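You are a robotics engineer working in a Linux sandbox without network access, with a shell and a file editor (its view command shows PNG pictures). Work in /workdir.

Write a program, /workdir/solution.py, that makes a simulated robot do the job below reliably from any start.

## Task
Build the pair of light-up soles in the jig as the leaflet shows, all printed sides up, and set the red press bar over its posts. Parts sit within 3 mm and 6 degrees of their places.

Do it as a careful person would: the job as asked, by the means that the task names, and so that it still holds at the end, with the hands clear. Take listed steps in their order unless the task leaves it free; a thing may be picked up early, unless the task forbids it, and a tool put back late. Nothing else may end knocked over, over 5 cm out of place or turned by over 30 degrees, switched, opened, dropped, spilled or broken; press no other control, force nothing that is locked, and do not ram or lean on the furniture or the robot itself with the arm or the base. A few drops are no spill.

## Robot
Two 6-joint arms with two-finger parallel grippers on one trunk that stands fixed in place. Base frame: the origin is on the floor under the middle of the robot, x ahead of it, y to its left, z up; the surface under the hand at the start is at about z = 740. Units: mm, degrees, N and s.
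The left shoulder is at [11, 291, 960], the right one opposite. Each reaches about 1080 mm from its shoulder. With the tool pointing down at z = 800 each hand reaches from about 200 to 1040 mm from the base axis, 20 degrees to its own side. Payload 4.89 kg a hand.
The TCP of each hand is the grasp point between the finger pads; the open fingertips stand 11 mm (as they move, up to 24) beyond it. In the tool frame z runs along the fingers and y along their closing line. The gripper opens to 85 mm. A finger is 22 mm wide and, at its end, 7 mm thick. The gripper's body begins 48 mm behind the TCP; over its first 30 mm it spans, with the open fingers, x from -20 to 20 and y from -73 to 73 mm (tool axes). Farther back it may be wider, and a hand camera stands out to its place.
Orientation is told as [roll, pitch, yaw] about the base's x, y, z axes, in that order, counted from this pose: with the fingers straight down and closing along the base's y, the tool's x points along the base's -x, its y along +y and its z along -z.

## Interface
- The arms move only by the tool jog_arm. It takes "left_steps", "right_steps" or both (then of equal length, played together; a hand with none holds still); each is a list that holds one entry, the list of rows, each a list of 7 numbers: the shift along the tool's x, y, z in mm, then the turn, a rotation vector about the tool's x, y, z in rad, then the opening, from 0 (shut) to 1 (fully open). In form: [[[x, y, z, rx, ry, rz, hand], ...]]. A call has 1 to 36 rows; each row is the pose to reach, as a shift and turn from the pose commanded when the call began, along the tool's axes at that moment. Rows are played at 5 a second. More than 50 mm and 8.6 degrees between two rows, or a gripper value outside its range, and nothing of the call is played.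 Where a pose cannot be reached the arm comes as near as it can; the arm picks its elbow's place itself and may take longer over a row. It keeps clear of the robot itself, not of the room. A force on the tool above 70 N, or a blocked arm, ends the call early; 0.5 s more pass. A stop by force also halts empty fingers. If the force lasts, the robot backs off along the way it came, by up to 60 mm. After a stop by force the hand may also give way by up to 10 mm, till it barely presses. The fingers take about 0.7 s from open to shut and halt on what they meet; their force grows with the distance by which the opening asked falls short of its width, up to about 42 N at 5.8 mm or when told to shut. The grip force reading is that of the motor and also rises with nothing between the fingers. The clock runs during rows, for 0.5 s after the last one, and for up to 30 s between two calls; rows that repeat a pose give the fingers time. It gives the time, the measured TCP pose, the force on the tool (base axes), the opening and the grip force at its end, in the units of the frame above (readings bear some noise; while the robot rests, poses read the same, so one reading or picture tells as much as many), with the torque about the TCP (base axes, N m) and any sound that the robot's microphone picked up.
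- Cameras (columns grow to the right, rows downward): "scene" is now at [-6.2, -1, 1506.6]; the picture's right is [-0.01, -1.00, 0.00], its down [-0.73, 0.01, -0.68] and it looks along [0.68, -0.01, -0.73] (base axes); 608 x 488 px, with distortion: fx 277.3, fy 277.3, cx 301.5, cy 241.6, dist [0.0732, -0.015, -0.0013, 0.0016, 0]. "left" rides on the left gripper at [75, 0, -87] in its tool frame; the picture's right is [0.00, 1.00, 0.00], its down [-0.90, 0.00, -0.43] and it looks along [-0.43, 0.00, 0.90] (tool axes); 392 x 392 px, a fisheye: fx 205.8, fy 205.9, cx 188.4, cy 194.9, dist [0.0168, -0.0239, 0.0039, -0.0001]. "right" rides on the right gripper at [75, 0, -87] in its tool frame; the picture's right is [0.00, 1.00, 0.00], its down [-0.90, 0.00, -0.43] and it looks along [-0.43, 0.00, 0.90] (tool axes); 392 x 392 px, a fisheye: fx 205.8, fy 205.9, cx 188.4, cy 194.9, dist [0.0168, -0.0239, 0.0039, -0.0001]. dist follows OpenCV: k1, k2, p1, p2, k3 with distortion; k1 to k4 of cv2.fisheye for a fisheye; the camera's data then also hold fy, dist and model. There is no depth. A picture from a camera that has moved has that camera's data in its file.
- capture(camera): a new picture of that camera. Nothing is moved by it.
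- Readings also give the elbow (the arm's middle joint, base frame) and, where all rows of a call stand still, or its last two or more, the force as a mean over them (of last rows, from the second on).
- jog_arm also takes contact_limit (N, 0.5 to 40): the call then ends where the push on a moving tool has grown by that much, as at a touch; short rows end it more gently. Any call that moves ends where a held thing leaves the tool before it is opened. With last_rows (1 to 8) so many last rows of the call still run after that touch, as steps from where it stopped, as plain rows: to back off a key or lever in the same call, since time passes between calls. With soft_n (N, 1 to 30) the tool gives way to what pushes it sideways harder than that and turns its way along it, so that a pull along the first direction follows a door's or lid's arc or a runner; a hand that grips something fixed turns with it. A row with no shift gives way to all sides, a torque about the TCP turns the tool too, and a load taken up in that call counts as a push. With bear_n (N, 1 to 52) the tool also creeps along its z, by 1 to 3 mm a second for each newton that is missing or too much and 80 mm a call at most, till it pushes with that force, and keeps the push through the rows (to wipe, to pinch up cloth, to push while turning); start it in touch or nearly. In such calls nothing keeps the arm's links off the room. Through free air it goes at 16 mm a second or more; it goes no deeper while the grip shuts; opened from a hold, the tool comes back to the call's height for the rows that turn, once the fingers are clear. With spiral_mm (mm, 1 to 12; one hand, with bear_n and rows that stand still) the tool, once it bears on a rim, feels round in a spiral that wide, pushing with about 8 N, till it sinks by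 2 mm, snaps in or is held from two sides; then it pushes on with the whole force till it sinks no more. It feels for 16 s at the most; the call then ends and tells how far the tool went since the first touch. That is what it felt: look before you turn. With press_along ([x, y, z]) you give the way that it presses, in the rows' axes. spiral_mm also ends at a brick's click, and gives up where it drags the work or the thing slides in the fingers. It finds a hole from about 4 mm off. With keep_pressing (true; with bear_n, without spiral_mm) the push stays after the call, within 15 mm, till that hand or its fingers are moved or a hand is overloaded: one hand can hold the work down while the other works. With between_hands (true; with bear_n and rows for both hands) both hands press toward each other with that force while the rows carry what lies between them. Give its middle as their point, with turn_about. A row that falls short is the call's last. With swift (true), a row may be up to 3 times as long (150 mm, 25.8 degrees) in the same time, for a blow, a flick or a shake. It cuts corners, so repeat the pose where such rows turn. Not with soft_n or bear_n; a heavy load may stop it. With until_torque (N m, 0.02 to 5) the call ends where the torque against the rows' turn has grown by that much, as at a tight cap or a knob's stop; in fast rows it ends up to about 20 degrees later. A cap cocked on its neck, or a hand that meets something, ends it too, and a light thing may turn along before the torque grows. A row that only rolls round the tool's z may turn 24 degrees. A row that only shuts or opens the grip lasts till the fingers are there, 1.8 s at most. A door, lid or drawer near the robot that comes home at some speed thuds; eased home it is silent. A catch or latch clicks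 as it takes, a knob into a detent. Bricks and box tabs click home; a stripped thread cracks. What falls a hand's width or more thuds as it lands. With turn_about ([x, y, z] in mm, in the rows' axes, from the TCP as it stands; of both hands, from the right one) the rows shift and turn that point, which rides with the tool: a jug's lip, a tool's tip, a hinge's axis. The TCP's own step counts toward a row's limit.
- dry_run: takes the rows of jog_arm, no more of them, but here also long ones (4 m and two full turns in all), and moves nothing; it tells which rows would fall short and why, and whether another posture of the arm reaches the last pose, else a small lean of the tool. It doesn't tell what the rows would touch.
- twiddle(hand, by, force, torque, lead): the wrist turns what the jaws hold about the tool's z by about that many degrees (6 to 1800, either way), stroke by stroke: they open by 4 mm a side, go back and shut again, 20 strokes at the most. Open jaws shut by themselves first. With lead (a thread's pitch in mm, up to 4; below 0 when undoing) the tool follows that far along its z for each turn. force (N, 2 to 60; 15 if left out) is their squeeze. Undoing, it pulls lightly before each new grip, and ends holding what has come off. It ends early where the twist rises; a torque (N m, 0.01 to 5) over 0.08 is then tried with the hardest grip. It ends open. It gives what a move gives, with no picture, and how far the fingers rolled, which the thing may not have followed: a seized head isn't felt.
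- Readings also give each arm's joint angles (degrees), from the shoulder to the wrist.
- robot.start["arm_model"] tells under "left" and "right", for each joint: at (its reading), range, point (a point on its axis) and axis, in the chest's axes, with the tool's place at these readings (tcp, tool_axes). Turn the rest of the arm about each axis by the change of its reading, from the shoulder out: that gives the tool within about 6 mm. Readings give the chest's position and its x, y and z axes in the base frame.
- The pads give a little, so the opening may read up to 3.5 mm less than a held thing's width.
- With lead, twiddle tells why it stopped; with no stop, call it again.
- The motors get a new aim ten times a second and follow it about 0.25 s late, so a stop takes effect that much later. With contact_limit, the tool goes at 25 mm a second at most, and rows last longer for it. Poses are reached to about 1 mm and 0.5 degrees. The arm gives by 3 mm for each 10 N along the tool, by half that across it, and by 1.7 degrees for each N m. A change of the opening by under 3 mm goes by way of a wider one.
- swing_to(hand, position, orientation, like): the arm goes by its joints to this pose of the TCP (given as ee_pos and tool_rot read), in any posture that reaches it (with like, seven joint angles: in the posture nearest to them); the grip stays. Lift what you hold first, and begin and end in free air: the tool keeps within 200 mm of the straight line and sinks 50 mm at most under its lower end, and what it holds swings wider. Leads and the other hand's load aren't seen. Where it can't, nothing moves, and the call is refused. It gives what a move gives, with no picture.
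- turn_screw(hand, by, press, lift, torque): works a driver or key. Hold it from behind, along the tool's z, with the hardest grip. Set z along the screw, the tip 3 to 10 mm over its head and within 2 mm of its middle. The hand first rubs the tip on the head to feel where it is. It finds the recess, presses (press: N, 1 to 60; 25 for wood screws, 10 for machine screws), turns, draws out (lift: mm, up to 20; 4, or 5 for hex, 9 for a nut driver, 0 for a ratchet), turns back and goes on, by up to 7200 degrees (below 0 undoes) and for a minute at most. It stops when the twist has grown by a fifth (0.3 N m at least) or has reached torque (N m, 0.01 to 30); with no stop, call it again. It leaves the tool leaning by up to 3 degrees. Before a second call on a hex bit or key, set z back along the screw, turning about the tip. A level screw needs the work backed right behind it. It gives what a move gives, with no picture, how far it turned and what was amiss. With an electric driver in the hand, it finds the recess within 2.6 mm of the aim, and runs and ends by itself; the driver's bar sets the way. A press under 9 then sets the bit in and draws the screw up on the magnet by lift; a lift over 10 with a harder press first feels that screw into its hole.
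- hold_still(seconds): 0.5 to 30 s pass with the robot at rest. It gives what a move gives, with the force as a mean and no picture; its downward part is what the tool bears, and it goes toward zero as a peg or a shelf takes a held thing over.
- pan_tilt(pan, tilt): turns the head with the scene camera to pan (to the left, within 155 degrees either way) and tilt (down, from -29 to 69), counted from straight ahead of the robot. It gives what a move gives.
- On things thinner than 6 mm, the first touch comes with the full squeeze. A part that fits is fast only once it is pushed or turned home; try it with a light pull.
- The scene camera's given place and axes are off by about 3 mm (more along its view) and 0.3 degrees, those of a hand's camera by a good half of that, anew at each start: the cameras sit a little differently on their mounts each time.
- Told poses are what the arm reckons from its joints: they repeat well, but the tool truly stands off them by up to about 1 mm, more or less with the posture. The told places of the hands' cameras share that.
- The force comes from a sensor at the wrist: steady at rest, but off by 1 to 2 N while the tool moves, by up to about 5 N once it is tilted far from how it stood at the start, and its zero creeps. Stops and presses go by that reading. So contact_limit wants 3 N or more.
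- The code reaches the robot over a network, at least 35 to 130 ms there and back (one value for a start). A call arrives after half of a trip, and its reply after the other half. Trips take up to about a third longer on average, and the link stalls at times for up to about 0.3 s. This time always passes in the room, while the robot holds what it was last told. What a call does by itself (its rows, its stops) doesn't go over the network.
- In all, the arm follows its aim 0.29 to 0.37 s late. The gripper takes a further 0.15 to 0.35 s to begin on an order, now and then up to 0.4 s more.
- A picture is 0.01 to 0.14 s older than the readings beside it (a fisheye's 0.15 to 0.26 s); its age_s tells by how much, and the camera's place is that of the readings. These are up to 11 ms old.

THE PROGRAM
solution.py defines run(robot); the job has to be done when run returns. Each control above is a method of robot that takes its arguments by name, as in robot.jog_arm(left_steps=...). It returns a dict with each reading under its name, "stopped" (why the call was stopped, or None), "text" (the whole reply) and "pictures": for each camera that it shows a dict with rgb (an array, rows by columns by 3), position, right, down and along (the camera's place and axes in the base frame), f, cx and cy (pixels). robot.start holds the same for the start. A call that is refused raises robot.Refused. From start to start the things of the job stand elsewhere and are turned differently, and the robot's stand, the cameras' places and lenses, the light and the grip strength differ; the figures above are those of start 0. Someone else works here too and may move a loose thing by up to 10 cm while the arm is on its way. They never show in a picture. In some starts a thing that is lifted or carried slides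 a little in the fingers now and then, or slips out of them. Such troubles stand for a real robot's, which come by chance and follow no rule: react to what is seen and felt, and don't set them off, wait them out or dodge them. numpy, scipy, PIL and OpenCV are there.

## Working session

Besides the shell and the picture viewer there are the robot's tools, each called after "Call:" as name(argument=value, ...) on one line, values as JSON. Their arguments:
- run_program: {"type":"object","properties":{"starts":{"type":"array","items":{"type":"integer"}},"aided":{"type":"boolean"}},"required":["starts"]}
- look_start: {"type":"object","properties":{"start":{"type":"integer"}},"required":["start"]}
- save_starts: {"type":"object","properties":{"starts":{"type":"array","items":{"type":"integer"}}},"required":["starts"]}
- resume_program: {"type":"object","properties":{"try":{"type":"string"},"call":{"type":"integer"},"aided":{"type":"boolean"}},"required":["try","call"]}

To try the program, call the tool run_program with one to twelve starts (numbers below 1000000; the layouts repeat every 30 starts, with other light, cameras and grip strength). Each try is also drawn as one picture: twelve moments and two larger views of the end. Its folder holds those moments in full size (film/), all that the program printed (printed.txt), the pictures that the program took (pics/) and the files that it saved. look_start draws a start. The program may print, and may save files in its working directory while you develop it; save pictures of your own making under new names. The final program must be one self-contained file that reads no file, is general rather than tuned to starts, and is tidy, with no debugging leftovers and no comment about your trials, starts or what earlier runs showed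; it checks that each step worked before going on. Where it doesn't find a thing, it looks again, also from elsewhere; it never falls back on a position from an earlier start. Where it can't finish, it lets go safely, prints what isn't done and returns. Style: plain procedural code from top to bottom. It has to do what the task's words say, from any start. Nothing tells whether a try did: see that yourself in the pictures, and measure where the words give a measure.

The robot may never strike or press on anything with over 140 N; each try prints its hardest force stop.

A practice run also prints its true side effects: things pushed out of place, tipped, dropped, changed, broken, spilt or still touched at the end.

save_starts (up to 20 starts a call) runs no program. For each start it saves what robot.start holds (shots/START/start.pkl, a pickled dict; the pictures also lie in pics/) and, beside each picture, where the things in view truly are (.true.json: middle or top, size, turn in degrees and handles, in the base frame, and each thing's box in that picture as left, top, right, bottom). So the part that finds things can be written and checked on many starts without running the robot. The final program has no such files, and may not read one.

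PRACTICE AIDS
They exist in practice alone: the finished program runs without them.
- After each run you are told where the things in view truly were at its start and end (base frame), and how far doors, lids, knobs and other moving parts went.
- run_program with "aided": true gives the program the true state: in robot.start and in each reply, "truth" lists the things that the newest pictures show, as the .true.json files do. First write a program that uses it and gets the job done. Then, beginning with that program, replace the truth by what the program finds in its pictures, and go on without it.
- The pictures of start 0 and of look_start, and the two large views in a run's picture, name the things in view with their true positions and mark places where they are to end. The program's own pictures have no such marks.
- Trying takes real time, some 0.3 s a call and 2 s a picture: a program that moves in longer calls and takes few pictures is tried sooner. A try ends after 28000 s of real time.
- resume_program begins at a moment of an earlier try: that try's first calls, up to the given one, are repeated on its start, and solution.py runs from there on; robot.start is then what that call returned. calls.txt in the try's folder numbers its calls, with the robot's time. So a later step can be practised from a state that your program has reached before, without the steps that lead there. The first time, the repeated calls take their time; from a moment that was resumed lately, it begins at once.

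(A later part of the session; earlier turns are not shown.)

```bash
cd /workdir && cat src/a_shapes.py src/d_find.py
```

```text
"""Build the pair of light-up soles in the jig and set the press bar over its posts.

The head camera finds the things roughly. The hand cameras measure them by fitting their known
outlines to the edges in the pictures: before each grasp, in the fingers, and in their seats.

A pose is [x, y, z, yaw, pitch, roll] in mm and degrees. A part's frame lies in the middle of its
underside, x along its length (to the toe). A hand's frame lies in the TCP, z up along the fingers,
y along their closing line, with the camera on the -x side.
"""
import itertools

import cv2
import numpy as np
from scipy.interpolate import CubicSpline
from scipy.ndimage import gaussian_filter1d, minimum_filter1d
from scipy.spatial.transform import Rotation

# ---------------------------------------------------------------- the things

TABLE = 740.0
SIDES = {'left': 1, 'right': -1}
STEPS = ['outsole', 'light module', 'arch support', 'toe cushion', 'midsole', 'insole', 'press bar']
SOLES = ('outsole', 'midsole', 'insole', 'tread')  # a tread is an outsole that lies upside down
THIN = ('midsole', 'insole')
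HEIGHT = {'outsole': 19.0, 'tread': 19.0, 'light module': 12.0, 'arch support': 12.0, 'toe cushion': 12.0,
          'midsole': 7.0, 'insole': 4.5, 'press bar': 24.0, 'jig': 13.0, 'leaflet': 0.0, 'arch outline': 12.0}
COLOUR = {'outsole': 'white', 'tread': 'purple', 'light module': 'green', 'arch support': 'black',
          'toe cushion': 'orange', 'midsole': 'grey', 'insole': 'purple', 'press bar': 'red'}
# Outline of the left insole; the other layers and the jig's cavities follow it at a distance.
SOLE = np.array([
    (80.2, -2.0), (77.6, 10.3), (70.7, 20.7), (60.2, 27.4), (47.9, 31.1), (35.0, 32.6), (19.9, 31.4),
    (4.9, 29.1), (-10.0, 26.9), (-25.0, 25.7), (-40.0, 25.4), (-55.0, 25.5), (-65.9, 23.6),
    (-74.2, 18.7), (-79.1, 10.2), (-80.2, 0.0), (-79.4, -10.3), (-74.8, -19.2), (-66.1, -24.2),
    (-55.0, -25.9), (-40.0, -25.2), (-25.0, -24.4), (-10.0, -24.9), (5.1, -27.5), (20.0, -30.7),
    (35.0, -32.5), (48.0, -32.2), (60.2, -29.6), (70.9, -24.0), (78.1, -14.6)])
# Inserts: half length, half width and corner radius, and the middle of the pocket in a left sole.
INSERTS = {'light module': (14.1, 10.95, 3.6), 'arch support': (17.85, 8.0, 8.0),
           'toe cushion': (16.9, 16.9, 16.9)}
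POCKETS = {'light module': (-53.7, -0.6), 'arch support': (-10.9, -0.6), 'toe cushion': (39.9, -0.6)}
POCKET_FLOOR, OUTSOLE_FLOOR, CHAMFER = 4.0, 9.0, 1.0
# Where a part bears its print: from and to along it, and how far to either side.
PRINTS = {'light module': (-11, 11, 8), 'midsole': (60, 74, 11), 'insole': (-66, -26, 15), 'tread': (-66, -26, 15)}
CAVITY_Y, CAVITY_FLOOR, RIM_TOP = 52.5, 8.0, 27.0
POST_X, POST_Y, POST_TOP = -45.0, 112.0, 57.0
PAD_HEIGHT, PAD_X = 10.0, 52.5  # the two pads under the bar
REST_TOP = 16.0
LEAFLET_HALF, LEAFLET_TOP, LEAFLET_SLOPE = 210.0, 265.0, 0.5


def frame(x, y, z, yaw=0.0, pitch=0.0, roll=0.0):
    """The 4 x 4 matrix of a pose."""
    matrix = np.eye(4)
    matrix[:3, :3] = Rotation.from_euler('ZYX', [yaw, pitch, roll], degrees=True).as_matrix()
    matrix[:3, 3] = x, y, z
    return matrix


def numbers(matrix):
    """The pose of a 4 x 4 matrix."""
    return np.r_[matrix[:3, 3], Rotation.from_matrix(matrix[:3, :3]).as_euler('ZYX', degrees=True)]


def within(outer, inner):
    """The pose `inner`, given in the frame of `outer`, in the frame that `outer` is given in."""
    return numbers(frame(*outer) @ frame(*inner))


def relative(outer, pose):
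    """The pose in the frame of `outer`."""
    return numbers(np.linalg.inv(frame(*outer)) @ frame(*pose))


def carry(pose, points):
    """Points given in the frame of the pose, in the frame that the pose is given in."""
    matrix = frame(*pose)
    return np.asarray(points, float) @ matrix[:3, :3].T + matrix[:3, 3]


def wrap(angle, period=360.0):
    return (angle + period / 2) % period - period / 2


def at_height(points, z):
    return np.c_[points, np.broadcast_to(z, len(points))]


def sole_outline(side='left', grow=0.0, y=0.0):
    """Points and outward normals round a sole."""
    closed = np.vstack([SOLE, SOLE[:1]])
    along = np.r_[0, np.cumsum(np.linalg.norm(np.diff(closed, axis=0), axis=1))]
    curve = CubicSpline(along, closed, bc_type='periodic')
    stations = np.linspace(0, along[-1], 130, endpoint=False)
    normals = curve(stations, 1)[:, ::-1] * [1, -1]
    normals /= np.linalg.norm(normals, axis=1)[:, None]
    mirror = [1, SIDES[side]]
    return (curve(stations) + grow * normals + [0, y]) * mirror, normals * mirror


def box_outline(half_x, half_y, radius, middle=(0, 0), grow=0.0, spacing=2.0):
    """Points and outward normals round a box with rounded corners."""
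    corners = np.array([(1, 1), (-1, 1), (-1, -1), (1, -1)]) * [half_x - radius, half_y - radius]
    points, normals = [], []
    for k in range(4):
        arc = np.radians(90 * k + np.linspace(0, 90, 2 + int(1.6 * (radius + grow) / spacing)))
        run = corners[(k + 1) % 4] - corners[k]
        shares = np.linspace(0, 1, 2 + int(np.linalg.norm(run) / spacing))[1:-1]
        angles = np.r_[arc, np.full(len(shares), arc[-1])]
        outward = np.c_[np.cos(angles), np.sin(angles)]
        points.append(corners[k] + np.outer(np.r_[0 * arc, shares], run) + (radius + grow) * outward)
        normals.append(outward)
    return np.vstack(points) + middle, np.vstack(normals)


def pocket_outline(insert, side='left', grow=0.0):
    return box_outline(*INSERTS[insert], np.multiply(POCKETS[insert], [1, SIDES[side]]), grow)


def footprint(kind, side='left', grow=0.0):
    """Points and outward normals round a part."""
    if kind in SOLES:
        return sole_outline(side, grow + (3.9 if kind in ('outsole', 'tread') else 0.0))
    if kind == 'press bar':
        return box_outline(125.7, 14.0, 0.5, grow=grow, spacing=3.0)
    return box_outline(*INSERTS[kind], grow=grow, spacing=1.5)


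# Mixes of red, green and blue that fall off across an edge, from a thing to what surrounds it.
BRIGHTER, ANY_CHANGE = (0.33, 0.33, 0.33), (0.0, 0.0, 0.0)
TINT = {'light module': (-0.5, 1.0, -0.5), 'arch support': (0.62, 0.0, -0.7),
        'toe cushion': (0.5, 0.0, -0.5), 'insole': (0.5, -1.0, 0.5), 'press bar': (0.7, -0.7, 0.0)}


def edge_model(kind, side='left', filled=(), where='table'):
    """The edges of a thing, a row for each point: x, y, the normal, the height of the edge where
    the wall under it faces the camera and where it does not (nan: unused), and the colour mix.
    An insert shows other edges on the 'table', on the 'jig', in the 'hand' and in its 'seat'."""
    rows = []

    def add(outline, facing, averted, mix, hole=False):
        points, normals = outline
        rest = np.tile([facing, averted, *mix], (len(points), 1))
        rows.append(np.c_[points, -normals if hole else normals, rest])

    top = HEIGHT[kind]
    if kind == 'jig':
        for cavity in SIDES:
            add(sole_outline(cavity, 4.74, CAVITY_Y), CAVITY_FLOOR, top, np.negative(BRIGHTER), hole=True)
        add(box_outline(99.8, 129.6, 8.0, spacing=8.0), np.nan, top, (0.7, 0.0, -0.7))
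    elif kind == 'outsole':
        add(footprint(kind, side), np.nan, top, BRIGHTER)
        add(sole_outline(side, 0.6), top, top, BRIGHTER, hole=True)
        for insert in INSERTS:
            if insert not in filled:
                add(pocket_outline(insert, side, 0.15), np.nan, OUTSOLE_FLOOR, BRIGHTER, hole=True)
                add(pocket_outline(insert, side, 0.15), POCKET_FLOOR, np.nan, (-0.5, 1.0, -0.5), hole=True)
    elif kind == 'midsole':
        add(footprint(kind, side), np.nan, top, ANY_CHANGE)
        for insert in INSERTS:
            add(pocket_outline(insert, side, 0.85), np.nan, top, ANY_CHANGE, hole=True)
    elif kind == 'insole':
        add(footprint(kind, side, 0.13), top, top, TINT[kind])
    elif kind == 'tread':
        add(footprint(kind, side), top, top, TINT['insole'])
    elif kind == 'press bar':
        add(footprint(kind), 8.0, top, TINT[kind])
        for y in (-POST_Y, POST_Y):
            add(box_outline(5.5, 5.5, 5.5, (y, 0), spacing=1.5), top, top, TINT[kind], hole=True)
    else:
        edge = top - {'arch support': 0.5, 'toe cushion': 0.9}.get(kind, 0.0)
        foot = OUTSOLE_FLOOR - POCKET_FLOOR if where == 'seat' else CHAMFER
        if kind == 'arch support' and where != 'table':
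            add(footprint(kind), edge if where == 'jig' else foot, edge, ANY_CHANGE)
        else:
            add(footprint(kind), foot, edge, TINT[kind])
        if kind == 'light module':
            add(box_outline(6.6, 6.6, 6.6, spacing=1.5), top, top, (0.5, 0.0, 0.5))
    return np.vstack(rows)


def pattern(kind):
    """A thing from above, as patches: colour, weight, outlines of the patch, outlines cut from it."""
    if kind == 'leaflet':
        def strip(x0, x1, y0, y1):
            return np.array([(x0, y0), (x1, y0), (x1, y1), (x0, y1)], float)
        half = LEAFLET_HALF
        sheet = [strip(0, 40, -half, half)]
        return [('pale', 0.4, sheet, []), ('table', -0.6, sheet, []),
                ('table', 0.3, [strip(-25, 0, -half, half)], []),
                ('table', 0.3, [strip(0, 40, half + 5, half + 45), strip(0, 40, -half - 45, -half - 5)], [])]
    if kind == 'jig':
        plate = [box_outline(100, 130, 8)[0]]
        cavities = [sole_outline(side, 4.0, CAVITY_Y)[0] for side in SIDES]
        return [('dark', 0.6, plate, cavities), ('pale', 0.4, cavities, []), ('dark', -0.4, cavities, []),
                ('dark', -0.3, [box_outline(100, 130, 8, grow=15)[0]], plate)]
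    if kind == 'arch outline':  # all that shows of an arch support on the dark jig
        outer, inner, core = ([footprint('arch support', grow=grow)[0]] for grow in (1.5, -1.0, -3.0))
        return [('edge', 0.7, outer, inner), ('edge', -0.7, core, []), ('dark', 0.3, inner, []),
                *((colour, -1.0, inner, []) for colour in ('table', 'white', 'purple'))]
    body = [footprint(kind)[0]]
    ring = [footprint(kind, grow=12.0)[0]], [footprint(kind, grow=3.0)[0]]
    pockets = [pocket_outline(insert)[0] for insert in INSERTS]
    if kind == 'outsole':
        return [('white', 0.6, body, pockets), ('purple', 0.4, pockets, []), ('white', -0.2, pockets, []),
                ('purple', -0.4, body, pockets), ('white', -0.4, *ring)]
    if kind == 'midsole':
        return [('grey', 1.0, body, pockets), ('grey', -0.7, pockets, []), ('purple', -0.7, pockets, []),
                ('grey', -0.4, *ring)]
    if kind == 'arch support':
        return [('black', 0.75, body, []), ('black', -0.65, *ring), ('table', 0.25, *ring), ('pale', -0.5, *ring)]
    return [(COLOUR[kind], 1.0, body, []), (COLOUR[kind], -1.0, *ring)]


# ---------------------------------------------------------------- finding things

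WORK_LOW, WORK_HIGH = np.array([330.0, -620.0]), np.array([1110.0, 800.0])
LEAST_SCORE, FAIR_SCORE = 0.3, 0.45
LEAST_QUALITY, FAIR_QUALITY, GOOD_QUALITY = 0.45, 0.55, 0.72
# How far the numbers of a pose may be off: for a thing on its usual support, and for one that may
# lie on anything.
LYING, ANYHOW = (8, 8, 0.7, 10, 0.3, 0.3), (8, 8, 10, 10, 8, 8)


def usual_base(kind):
    return REST_TOP if kind in THIN else 0.0


def table_outline(view):
    """The hull of the table's top in the base frame."""
    grid = ground_grid(WORK_LOW - 100, WORK_HIGH + 100, TABLE, 5.0)
    blue = (sample(colour_layer(view, 'table'), project(view, grid)) > 0.5).astype(np.uint8)
    _, labels, stats, _ = cv2.connectedComponentsWithStats(cv2.erode(blue, np.ones((3, 3), np.uint8)))
    if len(stats) < 2:
        return cv2.convexHull(grid[..., :2].reshape(-1, 2).astype(np.float32))
    return cv2.convexHull(grid[labels == 1 + stats[1:, cv2.CC_STAT_AREA].argmax(), :2].astype(np.float32))


def on_table(rig, point, margin=0.0):
    return cv2.pointPolygonTest(rig['table'], (float(point[0]), float(point[1])), True) >= margin


def survey(rig):
    """Take the arms out of the way and a new picture of the whole table. The jig, once a hand has
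    measured it, shows how far the head camera is off."""
    for hand in SIDES:
        park(rig, hand)
    picture = rig['robot'].capture(camera='scene')['pictures']['scene']
    view = make_view(picture)
    view['camera'][:2, 3] += rig['head_shift']
    hide_leaflet(view, rig['leaflet'])
    for hand in SIDES:
        hide_hand(view, tcp(rig, hand))
    rig.update(overview=view, spots={}, set_down=[])
    return view


def find_fixtures(rig):
    """Find the jig, the leaflet and the table with the head camera. Gives the jig's rough pose."""
    for pan, tilt in ((8, 46), (-12, 42), (28, 42)):
        for hand in SIDES:
            park(rig, hand)
        rig['reading'] = rig['robot'].pan_tilt(pan=pan, tilt=tilt)
        rig['reading'] = rig['robot'].hold_still(seconds=0.5)
        view = survey(rig)
        jig_score, jig = detect(view, 'jig', WORK_LOW, WORK_HIGH, 4.0, count=1)[0]
        if jig_score > 0.55:
            score, leaflet = detect(view, 'leaflet', jig[:2] + [100, -400], jig[:2] + [500, 400], 5.0, count=1)[0]
            rig['table'] = table_outline(view)
            rig['leaflet'] = leaflet if score > 0.55 else None
            hide_leaflet(view, rig['leaflet'])
            return jig
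    return None


def calibrate(rig, hand, rough):
    """Measure the jig as this arm reckons it, and how the camera truly sits on the hand: from views
    with the wrist at three turns, and a touch that tells the height of the jig's top."""
    park(rig, other(hand))
    above = np.r_[rough[:2], TRAVEL + 25, rough[3], 0, 0]
    while not feasible(rig, hand, above):
        above = drawn_in(rig, hand, above, 10)
    views = []
    for turn in np.array([-85, 85, 0]) * SIDES[hand]:
        travel(rig, hand, above + [0, 0, 0, turn, 0, 0], opening=FULL_OPENING, rest=3)
        views.append(look(rig, hand))
    model = edge_model('jig')
    guess = detect(views[-1], 'jig', rough[:2] - 60, rough[:2] + 60, 2.5, count=1)[0][1]
    jig, quality = fit(views[-1:], model, guess, (8, 8, 3, 5, 0.3, 0.3), reaches=(8, 6, 4, 2.5))
    if quality < LEAST_QUALITY:
        return False
    spots = [within(jig, [x, y, TRAVEL - TABLE]) for x, y in ((-40, 0), (-75, 0), (-5, 104 * SIDES[hand]))]
    spot = next((np.r_[s[:4], 0, 0] for s in spots if feasible(rig, hand, np.r_[s[:4], 0, 0])), None)
    if spot is None:
        return False
    top = TABLE + HEIGHT['jig'] + tip_reach(5)
    travel(rig, hand, lifted(spot, top + 12), opening=5, rest=2)
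    touched = not touch_down(rig, hand, top - 5, force=3.0, step=2.0)
    jig[2] = tcp(rig, hand)[2] - tip_reach(5) - HEIGHT['jig']
    rise(rig, hand)
    values, quality = fit(views, model, np.r_[jig[:4], 0, 0], (8, 8, 0.02, 5, 0.1, 0.1),
                          mount_spread=(3, 3, 4, 0.4, 0.4, 0.4), reaches=(8, 6, 4, 2.5, 1.5, 1.5))
    if not touched or abs(jig[2] - TABLE) > 3 or quality < LEAST_QUALITY:
        return False
    rig['jig'][hand], rig['mount'][hand] = np.r_[values[:4], 0, 0], values[6:]
    return True


def seat_in_jig(rig, kind, side):
    """Where a part belongs, in the jig's frame. What goes into an outsole follows that outsole."""
    if kind == 'press bar':
        return np.array([POST_X, 0, CAVITY_FLOOR + OUTSOLE_FLOOR + HEIGHT['midsole'] + HEIGHT['insole'], 90, 0, 0])
    cavity = np.array([0, SIDES[side] * CAVITY_Y, CAVITY_FLOOR, 0, 0, 0])
    if kind == 'outsole':
        return cavity
    outsole = rig['outsoles'].get(side, cavity)
    if kind in INSERTS:
        return within(outsole, [POCKETS[kind][0], POCKETS[kind][1] * SIDES[side], POCKET_FLOOR])
    return within(outsole, [0, 0, OUTSOLE_FLOOR + (HEIGHT['midsole'] if kind == 'insole' else 0)])


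def seat(rig, hand, kind, side):
    return within(rig['jig'][hand], seat_in_jig(rig, kind, side))


def is_over_jig(rig, pose):
    return bool((np.abs(relative(rig['jig']['left'], pose)[:2]) < (98, 128)).all())


def ground_under(rig, pose):
    """How high over the table a loose insert lies at a place: on an outsole's floor, on the jig, or not at all."""
    x, y = relative(rig['jig']['left'], pose)[:2]
    if cv2.pointPolygonTest(sole_outline('left', 3.0, CAVITY_Y)[0].astype(np.float32), (x, abs(y)), False) > 0:
        return CAVITY_FLOOR + OUTSOLE_FLOOR
    return HEIGHT['jig'] * is_over_jig(rig, pose)


def is_built_in(rig, kind, pose):
    """Whether a find is merely a part that is in place already."""
    return any(np.linalg.norm(seat(rig, 'left', done, side)[:2] - pose[:2]) < (22 if kind in SOLES else 12)
               for done, side in rig['done'] if done == kind)


def loose_matches(rig, view, kind, low, high, cell):
    """Matches of a part's pattern that may be loose parts of that kind, the best first."""
    matches = detect(view, kind, low, high, cell, usual_base(kind), count=7)
    if kind == 'arch support' and rig['fallen'] and view['model'] == 'fisheye':
        matches += [(score - 0.2, pose) for score, pose in detect(view, 'arch outline', low, high, cell, 15.0)
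                    if score > 0.66 and is_over_jig(rig, pose)]
    return [(score, pose) for score, pose in sorted(matches, key=lambda match: -match[0])
            if score > LEAST_SCORE and on_table(rig, pose, -10) and not is_built_in(rig, kind, pose)]


def spots(rig, kind):
    """The places in the last survey that are still to be looked at for a part of this kind."""
    if kind not in rig['spots']:
        rig['spots'][kind] = [pose for _, pose in loose_matches(rig, rig['overview'], kind, WORK_LOW, WORK_HIGH, 3.0)]
    return rig['spots'][kind]


def nearer_hand(point):
    return 'left' if point[1] > 0 else 'right'


def places_to_look(rig, kind):
    """Where a loose part may lie, and as what it would show: first what is known, then what the head
    camera shows anew, then what the hand cameras see on a tour over the table."""
    guises = (kind, 'tread') if kind == 'outsole' else (kind,)
    if spots(rig, kind):
        yield kind, spots(rig, kind).pop(0)
    survey(rig)
    for guise in guises + guises:
        for _ in range(2 if guise == kind else 3):
            if spots(rig, guise):
                yield guise, spots(rig, guise).pop(0)
    tour = [(*carry(rig['jig']['left'], [x, y, 0])[:2], TRAVEL) for y in (70, -70) for x in (-45, 45)]
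    tour += [(x, y, TRAVEL + 150) for y in (500, 200, -100, -400) for x in (520, 820)]
    for x, y, z in tour:
        view = look_down_on(rig, nearer_hand((x, y)), (x, y), z)
        span = np.array([1.0, 0.7]) * (z - TABLE)
        for guise in guises:
            for _, pose in loose_matches(rig, view, guise, (x, y) - span, (x, y) + span, 2.0)[:3]:
                yield guise, pose


def on_sight_line(view, pose, z):
    """The pose at another height that shows at the same place in the view."""
    eye = view['camera'][:3, 3]
    return np.r_[eye + (pose[:3] - eye) * (z - eye[2]) / (pose[2] - eye[2]), pose[3:]]


def identify(rig, view, kind, near, radius=130.0):
    """Find a loose part round a point in a hand's view. Gives its side and its pose, or None."""
    sides = list(SIDES) if kind in SOLES else ['left']
    turns = {'insole': (0, 180), 'tread': (0, 180), 'light module': (0, 45, 90, 135)}.get(kind, (0,))
    matches = loose_matches(rig, view, kind, near[:2] - radius, near[:2] + radius, 1.5 if kind in INSERTS else 2.5)
    matches = [match for match in matches if match[0] > FAIR_SCORE]
    matches.sort(key=lambda match: np.linalg.norm(match[1][:2] - near[:2]) / 600 - match[0]
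                 - 0.5 * (rig['fallen'] and is_over_jig(rig, match[1])))
    for _, guess in matches[:3]:
        best = FAIR_QUALITY, None, None
        ground = TABLE - (PAD_HEIGHT if kind == 'press bar' and is_overturned(view, kind, guess) else 0.0)
        usual = ground_under(rig, on_sight_line(view, guess, TABLE + 15)) if kind in INSERTS else usual_base(kind)
        for spread, bases in ((LYING, {usual, 0.0}), (ANYHOW, (5.0, 15.0, 28.0))):
            for base, side, turn in itertools.product(bases, sides, turns):
                start = on_sight_line(view, guess, ground + base) + [0, 0, 0, turn, 0, 0]
                pose, quality = fit([view], edge_model(kind, side, where='jig' if base > 10 else 'table'), start, spread)
                lowest = carry(pose, at_height(footprint(kind)[0], 0))[:, 2].min()
                if quality > best[0] and -3 < lowest - ground < 40 and np.abs(pose[4:]).max() < 35:
                    best = quality, side, pose
            if best[0] > GOOD_QUALITY:
                break
            best = best[0] + (0.08 if best[1] else 0), *best[1:]
        if best[1] is not None and (kind != 'tread' or is_overturned(view, kind, best[2])):
            return best[1:]
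    return None


def find_blotch(rig, view, kind, near):
    """The patch of a part's colour round a point, whatever way the part lies. Gives the pose of its
    middle, x along its length, and its breadth; or None."""
    outline = footprint(kind)[0].astype(np.float32)
    radius = outline.max() + 70
    grid = ground_grid(near[:2] - radius, near[:2] + radius, TABLE + 20, 1.0)
    shown = (sample(colour_layer(view, COLOUR[kind]), project(view, grid)) > 0.5).astype(np.uint8)
    for operation, size in ((cv2.MORPH_CLOSE, 7), (cv2.MORPH_OPEN, 5)):
        shown = cv2.morphologyEx(shown, operation, np.ones((size, size), np.uint8))
    blotches = []
    for contour in cv2.findContours(shown, cv2.RETR_EXTERNAL, cv2.CHAIN_APPROX_SIMPLE)[0]:
        middle, size, angle = cv2.minAreaRect(contour[..., ::-1].copy())
        pose = np.r_[grid[0, 0, :2] + middle, TABLE + 20, angle + 90 * (size[1] > size[0]), 0, 0]
        if not 0.25 < size[0] * size[1] / cv2.contourArea(outline) < 2.2 or not on_table(rig, pose):
            continue
        # Shadows are as black as an arch support, so its pattern has to match too.
        shaped = kind != 'arch support' or any(
            score > 0.55 for score, _ in loose_matches(rig, view, kind, pose[:2] - 12, pose[:2] + 12, 1.5))
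        if shaped and not is_built_in(rig, kind, pose):
            blotches.append(dict(pose=pose, breadth=min(size) + 1.0))
    return min(blotches, key=lambda blotch: np.linalg.norm(blotch['pose'][:2] - near[:2]), default=None)
```

```bash
cd /workdir && cat src/b_sight.py src/c_arms.py
```

```text
# ---------------------------------------------------------------- pictures

TABLE_COLOUR = np.array([95.0, 120.0, 152.0])
# How far the fingertips stand beyond the TCP, by opening.
TIP_REACH = ([0, 9, 21, 34.5, 47, 59, 72.4, 85.2], [23.6, 23.9, 23.7, 22.8, 21.0, 18.6, 15.1, 10.5])
# The turn after which a thing looks the same, and the turn between two trials of its pattern.
SYMMETRY = {'light module': 180, 'arch support': 180, 'toe cushion': 15, 'press bar': 180, 'arch outline': 180}
TRIAL_TURN = {'light module': 15, 'arch support': 15, 'toe cushion': 15, 'press bar': 3, 'leaflet': 2, 'jig': 3}


def tip_reach(gap):
    return float(np.interp(gap, *TIP_REACH))


def project(view, points):
    """Pixels of points in the base frame."""
    camera, k = view['camera'], view['dist']
    x, y, z = np.moveaxis((points - camera[:3, 3]) @ camera[:3, :3], -1, 0)
    if view['model'] == 'fisheye':
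        radius = np.maximum(np.hypot(x, y), 1e-9)
        angle = np.arctan2(radius, z)
        bent = np.minimum(angle, 1.4) ** 2
        scale = angle * (1 + bent * (k[0] + bent * (k[1] + bent * (k[2] + bent * k[3])))) / radius
        u, v = x * scale, y * scale
    else:
        x, y = x / np.maximum(z, 1.0), y / np.maximum(z, 1.0)
        r2 = np.minimum(x * x + y * y, 3.0)
        scale = 1 + r2 * (k[0] + r2 * (k[1] + r2 * k[4]))
        u = x * scale + 2 * k[2] * x * y + k[3] * (r2 + 2 * x * x)
        v = y * scale + 2 * k[3] * x * y + k[2] * (r2 + 2 * y * y)
    return np.stack([view['f'] * u + view['cx'], view['fy'] * v + view['cy']], -1)


def sample(image, pixels, method=cv2.INTER_LINEAR):
    pixels = np.clip(pixels, -1e3, 1e4).astype(np.float32)
    return cv2.remap(image, pixels[..., 0], pixels[..., 1], method)


def cover(view, mask, points):
    """Clear the mask where the hull of the points shows."""
    pixels = np.clip(project(view, points), -2e3, 2e3)
    cv2.fillConvexPoly(mask, cv2.convexHull(np.round(pixels).astype(np.int32)), 0)


def gripper_blocks(gap):
    """Clouds of points, in the hand's frame, whose hulls hold the gripper."""
    def box(half_x, y, z):
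        return np.array(list(itertools.product((-half_x, half_x), np.linspace(*y, 4), np.linspace(*z, 4))))

    tip, half = -tip_reach(gap), gap / 2
    pad = box(11.2, (half - 0.2, half + 7.5), (tip, tip + 38))
    pad_back = box(7.0, (half + 5, half + 13), (tip + 12, tip + 38))
    joint = box(14.0, (half + 2.5, half + 16), (tip + 38, tip + 52))
    inner_link = np.vstack([box(20, (half + 3, half + 16), (tip + 50, tip + 56)), box(20, (8, 22), (62, 80))])
    outer_link = np.vstack([box(14, (half + 10, half + 36), (tip + 43, tip + 60)), box(14, (30, 70), (55, 85))])
    one_side = [pad, pad_back, joint, inner_link, outer_link, box(20, (0, 22), (54, 90)), box(20, (22, 45), (57, 90))]
    return one_side + [block * [1, -1, 1] for block in one_side]


def log_colour(image):
    """Redness, blueness and brightness on a log scale."""
    red, green, blue = np.moveaxis(np.log(np.maximum(image, 0) + 4.0), -1, 0)
    return red - green, blue - green, (red + green + blue) / 3


def make_view(picture, mount=np.zeros(6), hand_pose=None, gap=85.0):
    """A picture with its colours set by the table's, the camera's place corrected by `mount`, and a
    mask of the pixels that don't show the gripper."""
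    view = {key: picture[key] for key in ('f', 'fy', 'cx', 'cy', 'dist', 'model')}
    view['told'] = np.eye(4)
    view['told'][:3, :3] = Rotation.from_matrix(
        np.array([picture['right'], picture['down'], picture['along']], float).T).as_matrix()
    view['told'][:3, 3] = picture['position']
    view['camera'] = view['told'] @ frame(*mount)
    image = np.asarray(picture['rgb'], np.float32)
    redness, blueness, brightness = log_colour(cv2.GaussianBlur(image, (0, 0), 1.0))
    table = (blueness - redness > 0.3) & (blueness > 0.1) & (brightness > 3.8)
    if table.sum() > 1000:
        image = image * (TABLE_COLOUR / np.median(image[table], axis=0)).astype(np.float32)
    view['image'] = image
    clear = np.ones(image.shape[:2], np.uint8)
    if hand_pose is not None:
        rows, columns = np.indices(clear.shape)
        lens = np.hypot(columns - view['cx'], rows - view['cy']) > 1.03 * view['f']
        clear[lens] = 0
        for block in gripper_blocks(gap):
            cover(view, clear, carry(hand_pose, block))
    view['clear'] = clear
    return view


def hide_leaflet(view, leaflet):
    """Mask the leaflet, whose print shows the parts too."""
    if leaflet is not None:
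        for y in np.linspace(-LEAFLET_HALF, LEAFLET_HALF, 7)[:-1]:
            strip = [(z * LEAFLET_SLOPE, y + dy, z) for dy in (0, LEAFLET_HALF / 3)
                     for z in np.linspace(8, LEAFLET_TOP, 6)]
            cover(view, view['clear'], carry(leaflet, strip))
    return view


def colour_layer(view, colour):
    """How much each pixel has the colour, from 0 to 1."""
    close = view['model'] == 'fisheye'
    image = cv2.GaussianBlur(view['image'], (0, 0), 0.8) if close else view['image']
    red, blue, bright = (a - b for a, b in zip(log_colour(image), log_colour(TABLE_COLOUR)))

    def ramp(value, low, high):
        return np.clip((value - low) / (high - low), 0, 1)

    table = ramp(np.hypot(red, blue), 0.17, 0.09)
    neutral = ramp(np.hypot(red - 0.21, blue + 0.18), 0.19, 0.11)
    layer = {
        'table': lambda: table,
        'edge': lambda: ramp(np.hypot(*np.gradient(cv2.GaussianBlur(bright, (0, 0), 0.6))), 0.01, 0.03)
        * (1 - cv2.dilate(table, np.ones((7, 7), np.uint8))),
        'pale': lambda: neutral * ramp(bright, -0.45, -0.2),
        'grey': lambda: neutral * ramp(bright, -0.45, -0.2) * ramp(bright + 3 * red, 1.1, 0.9),
        'white': lambda: neutral * ramp(bright + 3 * red, 0.7, 0.95) * ramp(bright, -0.45, -0.2),
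        'dark': lambda: neutral * ramp(bright, 0.1, -0.15),
        'black': lambda: ramp(image.max(-1), 105, 75) * (ramp(red - blue, 0.03, 0.15) if close else 1.0)
        * ramp(red - blue, 0.85, 0.6),
        'purple': lambda: ramp(red + blue, 0.2, 0.4) * ramp(blue, -0.08, 0.04),
        'green': lambda: ramp(-red - blue, 0.15, 0.4) * ramp(red, 0.2, 0.1),
        'orange': lambda: ramp(blue, -0.6, -0.85) * ramp(red, 0.55, 0.68) * ramp(bright, -0.7, -0.45),
        'red': lambda: ramp(red, 0.7, 1.0) * ramp(blue, -0.75, -0.55),
    }[colour]()
    return (layer * view['clear']).astype(np.float32)


def hide_hand(view, pose):
    """Mask a hand in the head camera's picture."""
    for low, high, behind in ((-25, 50, 25), (50, 330, 110)):
        cover(view, view['clear'], carry(pose, list(itertools.product((-behind, 45), (-80, 80), (low, high)))))


def ground_grid(low, high, z, cell):
    """Points of a level grid, x along the rows."""
    x, y = np.meshgrid(np.arange(low[0], high[0], cell), np.arange(low[1], high[1], cell), indexing='ij')
    return np.stack([x, y, np.full_like(x, z)], -1)


def colour_share(view, colour, points):
    """How much of the points shows the colour."""
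    return float(sample(colour_layer(view, colour), project(view, points)[None]).mean())


def is_overturned(view, kind, pose):
    """Whether the place of a part's print is in sight and bare, or the bar shows its pads."""
    if kind == 'press bar':
        pads = np.vstack([box_outline(6, 6, 6, (x, 0))[0] for x in (-PAD_X, PAD_X)])
        return colour_share(view, 'black', carry(pose, at_height(pads, HEIGHT[kind] + PAD_HEIGHT))) > 0.4
    if kind not in PRINTS:
        return False
    start, end, half = PRINTS[kind]
    points = carry(pose, ground_grid((start, -half), (end, half), HEIGHT[kind], 0.7))
    shade = np.log(np.maximum(sample(view['image'], project(view, points))[..., 1], 0) + 4)
    detail = cv2.GaussianBlur(shade, (0, 0), 1.0) - cv2.GaussianBlur(shade, (0, 0), 5.0)
    return colour_share(view, COLOUR[kind], points.reshape(-1, 3)) > 0.6 and detail.std() < 0.026


def pattern_kernel(patches, yaw, cell):
    """The patches turned by yaw and drawn as one weighted kernel for each colour."""
    size = int(max(np.linalg.norm(o, axis=1).max() for patch in patches for o in patch[2]) / cell) + 1
    turn = frame(0, 0, 0, yaw)[:2, :2].T
    kernels = {}
    for colour, weight, outlines, cuts in patches:
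        fine = np.zeros((3 * (2 * size + 1),) * 2, np.uint8)
        for shapes, value in ((outlines, 255), (cuts, 0)):
            for outline in shapes:
                pixels = (outline @ turn / cell + size)[:, ::-1] * 3 + 1
                cv2.fillPoly(fine, [np.round(pixels).astype(np.int32)], value)
        patch = cv2.resize(fine, (2 * size + 1,) * 2, interpolation=cv2.INTER_AREA).astype(np.float32)
        kernels[colour] = kernels.get(colour, 0) + patch * (weight / patch.sum())
    return kernels


def detect(view, kind, low, high, cell, base=0.0, count=5):
    """The best matches of a thing's pattern between two corners on the table, for a thing that
    stands `base` above it: (score, pose), the best first. A perfect match scores about 1."""
    patches = pattern(kind)
    margin = max(np.linalg.norm(o, axis=1).max() for patch in patches for o in patch[2])
    grid = ground_grid(np.subtract(low, margin), np.add(high, margin), TABLE + base + 0.7 * HEIGHT[kind], cell)
    pixels = project(view, grid)
    maps = {colour: sample(colour_layer(view, colour), pixels) for colour in {patch[0] for patch in patches}}
    step = TRIAL_TURN.get(kind, 6)
    yaws = np.arange(-44, 45, step) if kind in ('jig', 'leaflet') else np.arange(0, SYMMETRY.get(kind, 360), step)
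    scores = np.array([sum(cv2.filter2D(maps[colour], -1, kernel, borderType=cv2.BORDER_CONSTANT)
                           for colour, kernel in pattern_kernel(patches, yaw, cell).items()) for yaw in yaws])
    best = np.where(((grid[..., :2] >= low) & (grid[..., :2] <= high)).all(-1), scores.max(0), -1.0)
    matches = []
    for _ in range(count):
        i, j = np.unravel_index(best.argmax(), best.shape)
        pose = np.array([*grid[i, j, :2], TABLE + base, wrap(yaws[scores[:, i, j].argmax()]), 0, 0])
        matches.append((float(best[i, j]), pose))
        best[np.linalg.norm(grid[..., :2] - pose[:2], axis=-1) < max(26.0, 0.6 * margin)] = -1.0
    return matches


def trace_edges(view, model, pose, reach):
    """Search `reach` pixels across each edge point in sight for the edge in the picture. Gives the
    points, the pixels found, the directions of search, and which searches found an edge."""
    eye = relative(pose, view['camera'][:3, 3])[:2]
    facing = ((eye - model[:, :2]) * model[:, 2:4]).sum(1) > 0
    points = at_height(model[:, :2], np.where(facing, model[:, 4], model[:, 5]))
    model, points = model[np.isfinite(points[:, 2])], points[np.isfinite(points[:, 2])]
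    pixels = project(view, carry(pose, points))
    outward = project(view, carry(pose, points + at_height(0.1 * model[:, 2:4], 0))) - pixels
    along = project(view, carry(pose, points + at_height(0.1 * model[:, [3, 2]] * [1, -1], 0))) - pixels
    across = along[:, ::-1] * [1, -1] / np.maximum(np.linalg.norm(along, axis=1), 1e-9)[:, None]
    across *= np.where((across * outward).sum(1) < 0, -1, 1)[:, None]
    offsets = np.arange(-reach - 1.5, reach + 1.6, 0.5)
    lines = pixels[:, None] + offsets[:, None] * across[:, None]
    clear = minimum_filter1d(sample(view['clear'], lines, cv2.INTER_NEAREST), 7, axis=1)
    in_sight = clear[:, np.abs(offsets) < 1.6].all(1)
    fall = -2 * gaussian_filter1d(sample(view['image'], lines, cv2.INTER_CUBIC), 1.0, axis=1, order=1)
    mix = model[:, 6:]
    strength = np.where(mix.any(1)[:, None], (fall * mix[:, None]).sum(2), np.linalg.norm(fall, axis=2) / 1.7)
    before, middle, after = strength[:, 2:-4], strength[:, 3:-3], strength[:, 4:-2]
    peaks = np.where((middle > before) & (middle >= after) & (middle > 2.5), middle, 0.0) * clear[:, 3:-3]
    pick = np.arange(len(peaks)), (peaks * np.exp(-0.5 * (offsets[3:-3] / reach) ** 2)).argmax(1)
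    curve = np.minimum(before[pick] - 2 * middle[pick] + after[pick], -1e-6)
    shift = offsets[3:-3][pick[1]] + np.clip(0.25 * (before[pick] - after[pick]) / curve, -0.5, 0.5)
    found = pixels + shift[:, None] * across
    return points[in_sight], found[in_sight], across[in_sight], peaks[pick][in_sight] > 0


def fit(views, model, guess, spread, mount_spread=None, reaches=(6, 4, 2.5, 1.5, 1.5)):
    """Fit a thing's pose to the edges in the views; `spread` tells how far each of its numbers may be
    from the guess. With `mount_spread` the camera's mount is fitted too, and its six numbers follow
    the pose's. Also gives the quality: the share of the edges in sight that lie where they should."""
    start, spread = np.array(guess, float), np.array(spread, float)
    if mount_spread is not None:
        start, spread = np.r_[start, np.zeros(6)], np.r_[spread, mount_spread]

    def placed(values):
        if mount_spread is None:
            return views
        return [dict(view, camera=view['told'] @ frame(*values[6:])) for view in views]

    def misses(values, traces):
        return np.concatenate([((project(view, carry(values[:6], points)) - found) * across).sum(1)
                               for view, (points, found, across, _) in zip(placed(values), traces)])

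    values = start.copy()
    for reach in reaches:
        traces = [trace_edges(view, model, values[:6], reach) for view in placed(values)]
        hit = np.concatenate([trace[3] for trace in traces])
        if hit.sum() < 12:
            return values, 0.0
        miss = misses(values, traces)
        slopes = np.array([misses(values + 0.01 * unit, traces) - miss for unit in np.eye(len(values))]).T / 0.01
        trust = 10.0 * min(1.0, 40.0 * len(views) / hit.sum())
        change = np.zeros(len(values))
        for scale in np.geomspace(reach / 2, max(0.35, reach / 6), 6):
            weights = trust * hit / (1 + ((miss + slopes @ change) / scale) ** 2)
            change = -np.linalg.solve(slopes.T @ (weights[:, None] * slopes) + np.diag(spread ** -2.0),
                                      slopes.T @ (weights * miss) + (values - start) / spread ** 2)
        values = values + change
    return values, float(np.mean(hit * np.exp(-0.5 * (misses(values, traces) / 0.45) ** 2)))


# ---------------------------------------------------------------- arms

TOOL = np.diag([-1.0, 1.0, -1.0, 1.0])  # the tool's axes in the hand's frame
FULL_OPENING = 85.0
TRAVEL = TABLE + 105.0  # the TCP's height at which fingers and load clear the posts
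PARKED = {'left': np.array([430.0, 560, 1020, 0, 0, 0]), 'right': np.array([430.0, -560, 1020, 0, 0, 0])}
HAND_OVER = np.array([470.0, 40.0, 1000.0])  # where the left hand offers a part to the right one
CAMERA_OFFSET = 75.0
# The arm: TCP to wrist along the tool, the wrist's step forward and sideways, the wrist's turn.
TOOL_LENGTH, WRIST_STEP, WRIST_SIDE, WRIST_TURN = 242.0, 100.0, 134.0, 171.0
# Shoulder to wrist: as far as fine work goes, and as far as the arm is ever stretched.
EASY_STRETCH, FULL_STRETCH = 803.0, 812.0


def hand_balls(opening=FULL_OPENING, load=0.0):
    """Balls (x, y, z, radius in the hand's frame) round the gripper's body, the camera, the wrist,
    the fingers, and a load that reaches so far along x."""
    balls = [(0, 0, 90, 46), (-CAMERA_OFFSET, 0, 90, 32), (0, 0, 170, 50), (0, 0, 245, 62)]
    for s in (1, -1):
        balls += [(0, s * (opening / 2 + 2), 4 - tip_reach(opening), 14), (0, s * (opening / 4 + 32), 45, 26),
                  (s * load, 0, -25, 20 if load else 0)]
    return np.array(balls, float)


OPEN_HAND = hand_balls()


def lifted(pose, z):
    """The pose at another height."""
    return np.r_[pose[:2], z, pose[3:]]


def tcp(rig, hand):
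    """The hand's measured pose, its yaw counted on past half a turn like that of the aim."""
    roll, pitch, yaw = rig['reading'][hand + '_tool_rot']
    near = rig['aim'][hand][3] if hand in rig['aim'] else 0.0
    return np.array([*rig['reading'][hand + '_ee_pos'], near + wrap(yaw - near), pitch, roll])


def gap(rig, hand):
    return rig['reading'][hand + '_finger_gap']


def posture(rig, hand, pose):
    """How far the arm is stretched at the pose, and the angle of its last joint."""
    axes = frame(*pose)[:3, :3]
    wrist = pose[:3] + TOOL_LENGTH * axes[:, 2] - rig['shoulders'][hand]
    heading = np.arctan2(wrist[1], wrist[0]) + SIDES[hand] * np.arcsin(
        min(1.0, WRIST_SIDE / np.hypot(wrist[0], wrist[1])))
    step = np.cross([-np.sin(heading), np.cos(heading), 0], axes[:, 2])
    step /= np.linalg.norm(step)
    wrist -= WRIST_STEP * step
    turn = np.degrees(np.arctan2(np.cross(step, axes[:, 0]) @ axes[:, 2], step @ axes[:, 0]))
    turn += 360 * np.round((pose[3] - np.degrees(heading) - turn) / 360)
    return np.hypot(wrist[:2] @ [np.cos(heading), np.sin(heading)], wrist[2]), turn


def unwound(rig, hand, pose):
    """The pose with its yaw counted so that the last joint is within half a turn."""
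    return pose - [0, 0, 0, 360 * np.round(posture(rig, hand, pose)[1] / 360), 0, 0]


def leaflet_room(rig, pose, balls):
    """The distance of the hand from the leaflet."""
    if rig['leaflet'] is None:
        return np.inf
    x, y, z = carry(relative(rig['leaflet'], pose), balls[:, :3]).T
    in_front = (z * LEAFLET_SLOPE - x) / np.hypot(1, LEAFLET_SLOPE)
    return (np.max([in_front, np.abs(y) - LEAFLET_HALF, z - LEAFLET_TOP], axis=0) - balls[:, 3]).min()


def feasible(rig, hand, pose, balls=OPEN_HAND, stretch=EASY_STRETCH, room=10.0):
    """Whether the arm reaches the pose, also from above, with the hand clear of the leaflet."""
    for point in (pose, lifted(pose, max(pose[2], TRAVEL))):
        length, turn = posture(rig, hand, point)
        if length > stretch or abs(wrap(turn)) > WRIST_TURN or leaflet_room(rig, point, balls) < room:
            return False
    return True


def drawn_in(rig, hand, pose, distance):
    """The pose shifted toward the robot."""
    inward = rig['shoulders'][hand][:2] - pose[:2]
    return pose + np.r_[distance * inward / np.linalg.norm(inward), 0, 0, 0, 0]


def move(rig, hand, *poses, opening=None, step=45.0, rest=0, **options):
    """Go through the poses on straight lines, then stay for `rest` rows. False if the arm stopped
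    or fell short on the way."""
    if opening is not None:
        rig['opening'][hand] = float(np.clip(opening, 0, FULL_OPENING))
    path, last = [], rig['aim'][hand]
    for pose in poses:
        rows = max(np.linalg.norm((pose - last)[:3]) / step, np.linalg.norm((pose - last)[3:]) / 8.0)
        path += list(np.linspace(last, pose, int(np.ceil(rows)) + 1)[1:])
        last = pose
    path += [last] * max(rest, 0 if path else 1)
    while path:
        turns = np.cumsum(np.linalg.norm(np.diff([rig['aim'][hand], *path], axis=0)[:, 3:], axis=1))
        count = min(36, int((turns < 170).sum()))
        from_tool = np.linalg.inv(frame(*rig['aim'][hand]) @ TOOL)
        rows = []
        for pose in path[:count]:
            change = from_tool @ frame(*pose) @ TOOL
            rows.append([*change[:3, 3].tolist(), *Rotation.from_matrix(change[:3, :3]).as_rotvec().tolist(),
                         rig['opening'][hand] / FULL_OPENING])
        try:
            reading = rig['reading'] = rig['robot'].jog_arm(**{hand + '_steps': [rows]}, **options)
        except rig['robot'].Refused as refusal:
            print('A move was refused:', refusal)
            return False
        rig['aim'][hand], path = path[count - 1], path[count:]
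        halted = bool(reading['stopped']) or 'out of reach' in reading['text']
        if halted or 'bear_n' in options:
            rig['aim'][hand] = tcp(rig, hand)
            rig['adrift'] = set(SIDES)
        if halted:
            return False
    return True


def rise(rig, hand):
    """Go up to the travelling height. Rows count from the commanded pose, which a stop leaves only
    roughly known, so after a stop it is set anew."""
    if rig['aim'][hand][2] < TRAVEL - 1:
        move(rig, hand, lifted(rig['aim'][hand], TRAVEL))
    if hand in rig['adrift']:
        here = tcp(rig, hand)
        try:
            rig['reading'] = rig['robot'].swing_to(
                hand=hand, position=here[:3].tolist(), orientation=[here[5], here[4], wrap(here[3])],
                like=rig['reading'][hand + '_joint angles'])
            rig['aim'][hand] = here
        except rig['robot'].Refused:
            pass
        rig['adrift'].discard(hand)


def travel(rig, hand, goal, load=0.0, **options):
    """Go up to the travelling height, over to the goal round the leaflet, and down to it."""
    if hand in rig['adrift']:
        rise(rig, hand)
    goal = unwound(rig, hand, goal)
    start, end = (lifted(pose, max(pose[2], TRAVEL)) for pose in (rig['aim'][hand], goal))
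    balls = hand_balls(options.get('opening', gap(rig, hand)), load)
    for back_start, back_end in sorted(itertools.product((0, 60, 130, 220), repeat=2), key=sum):
        route = [start, drawn_in(rig, hand, start, back_start), drawn_in(rig, hand, end, back_end), end]
        if all(posture(rig, hand, pose)[0] <= FULL_STRETCH + 1 and leaflet_room(rig, pose, balls) >= 5
               for pose in np.linspace(route[1], route[2], 12)):
            break
    return move(rig, hand, *route, goal, **options)


def park(rig, hand):
    if np.linalg.norm(rig['aim'][hand][:3] - PARKED[hand][:3]) > 20:
        rise(rig, hand)
        travel(rig, hand, PARKED[hand], opening=FULL_OPENING)


def other(side):
    return 'right' if side == 'left' else 'left'


def touch_down(rig, hand, z, force=4.0, step=4.0):
    """Go straight down to the height, or until the hand meets something. True if it met nothing."""
    goal = lifted(rig['aim'][hand], z)
    free = move(rig, hand, goal, step=step, contact_limit=force)
    if not free:
        rig['aim'][hand] = lifted(goal, tcp(rig, hand)[2])
    return free


def set_opening(rig, hand, opening):
    move(rig, hand, opening=opening, rest=5)


def look(rig, hand):
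    """A view from the hand's camera."""
    picture = rig['robot'].capture(camera=hand)['pictures'][hand]
    return hide_leaflet(make_view(picture, rig['mount'][hand], tcp(rig, hand), gap(rig, hand)), rig['leaflet'])


def look_down_on(rig, hand, point, z=TRAVEL):
    """A view from straight above a point, or from as near to that as the hand can get."""
    park(rig, other(hand))
    outward = np.subtract(point[:2], rig['shoulders'][hand][:2])
    yaw = 0.5 * np.degrees(np.arctan2(outward[1], outward[0]))
    ideal = within([point[0], point[1], z, yaw], [CAMERA_OFFSET, 0, 0])
    for distance in range(0, 400, 10):
        pose = drawn_in(rig, hand, ideal, distance)
        if feasible(rig, hand, pose, room=20.0):
            break
    travel(rig, hand, pose, opening=FULL_OPENING, rest=3)
    return look(rig, hand)
```

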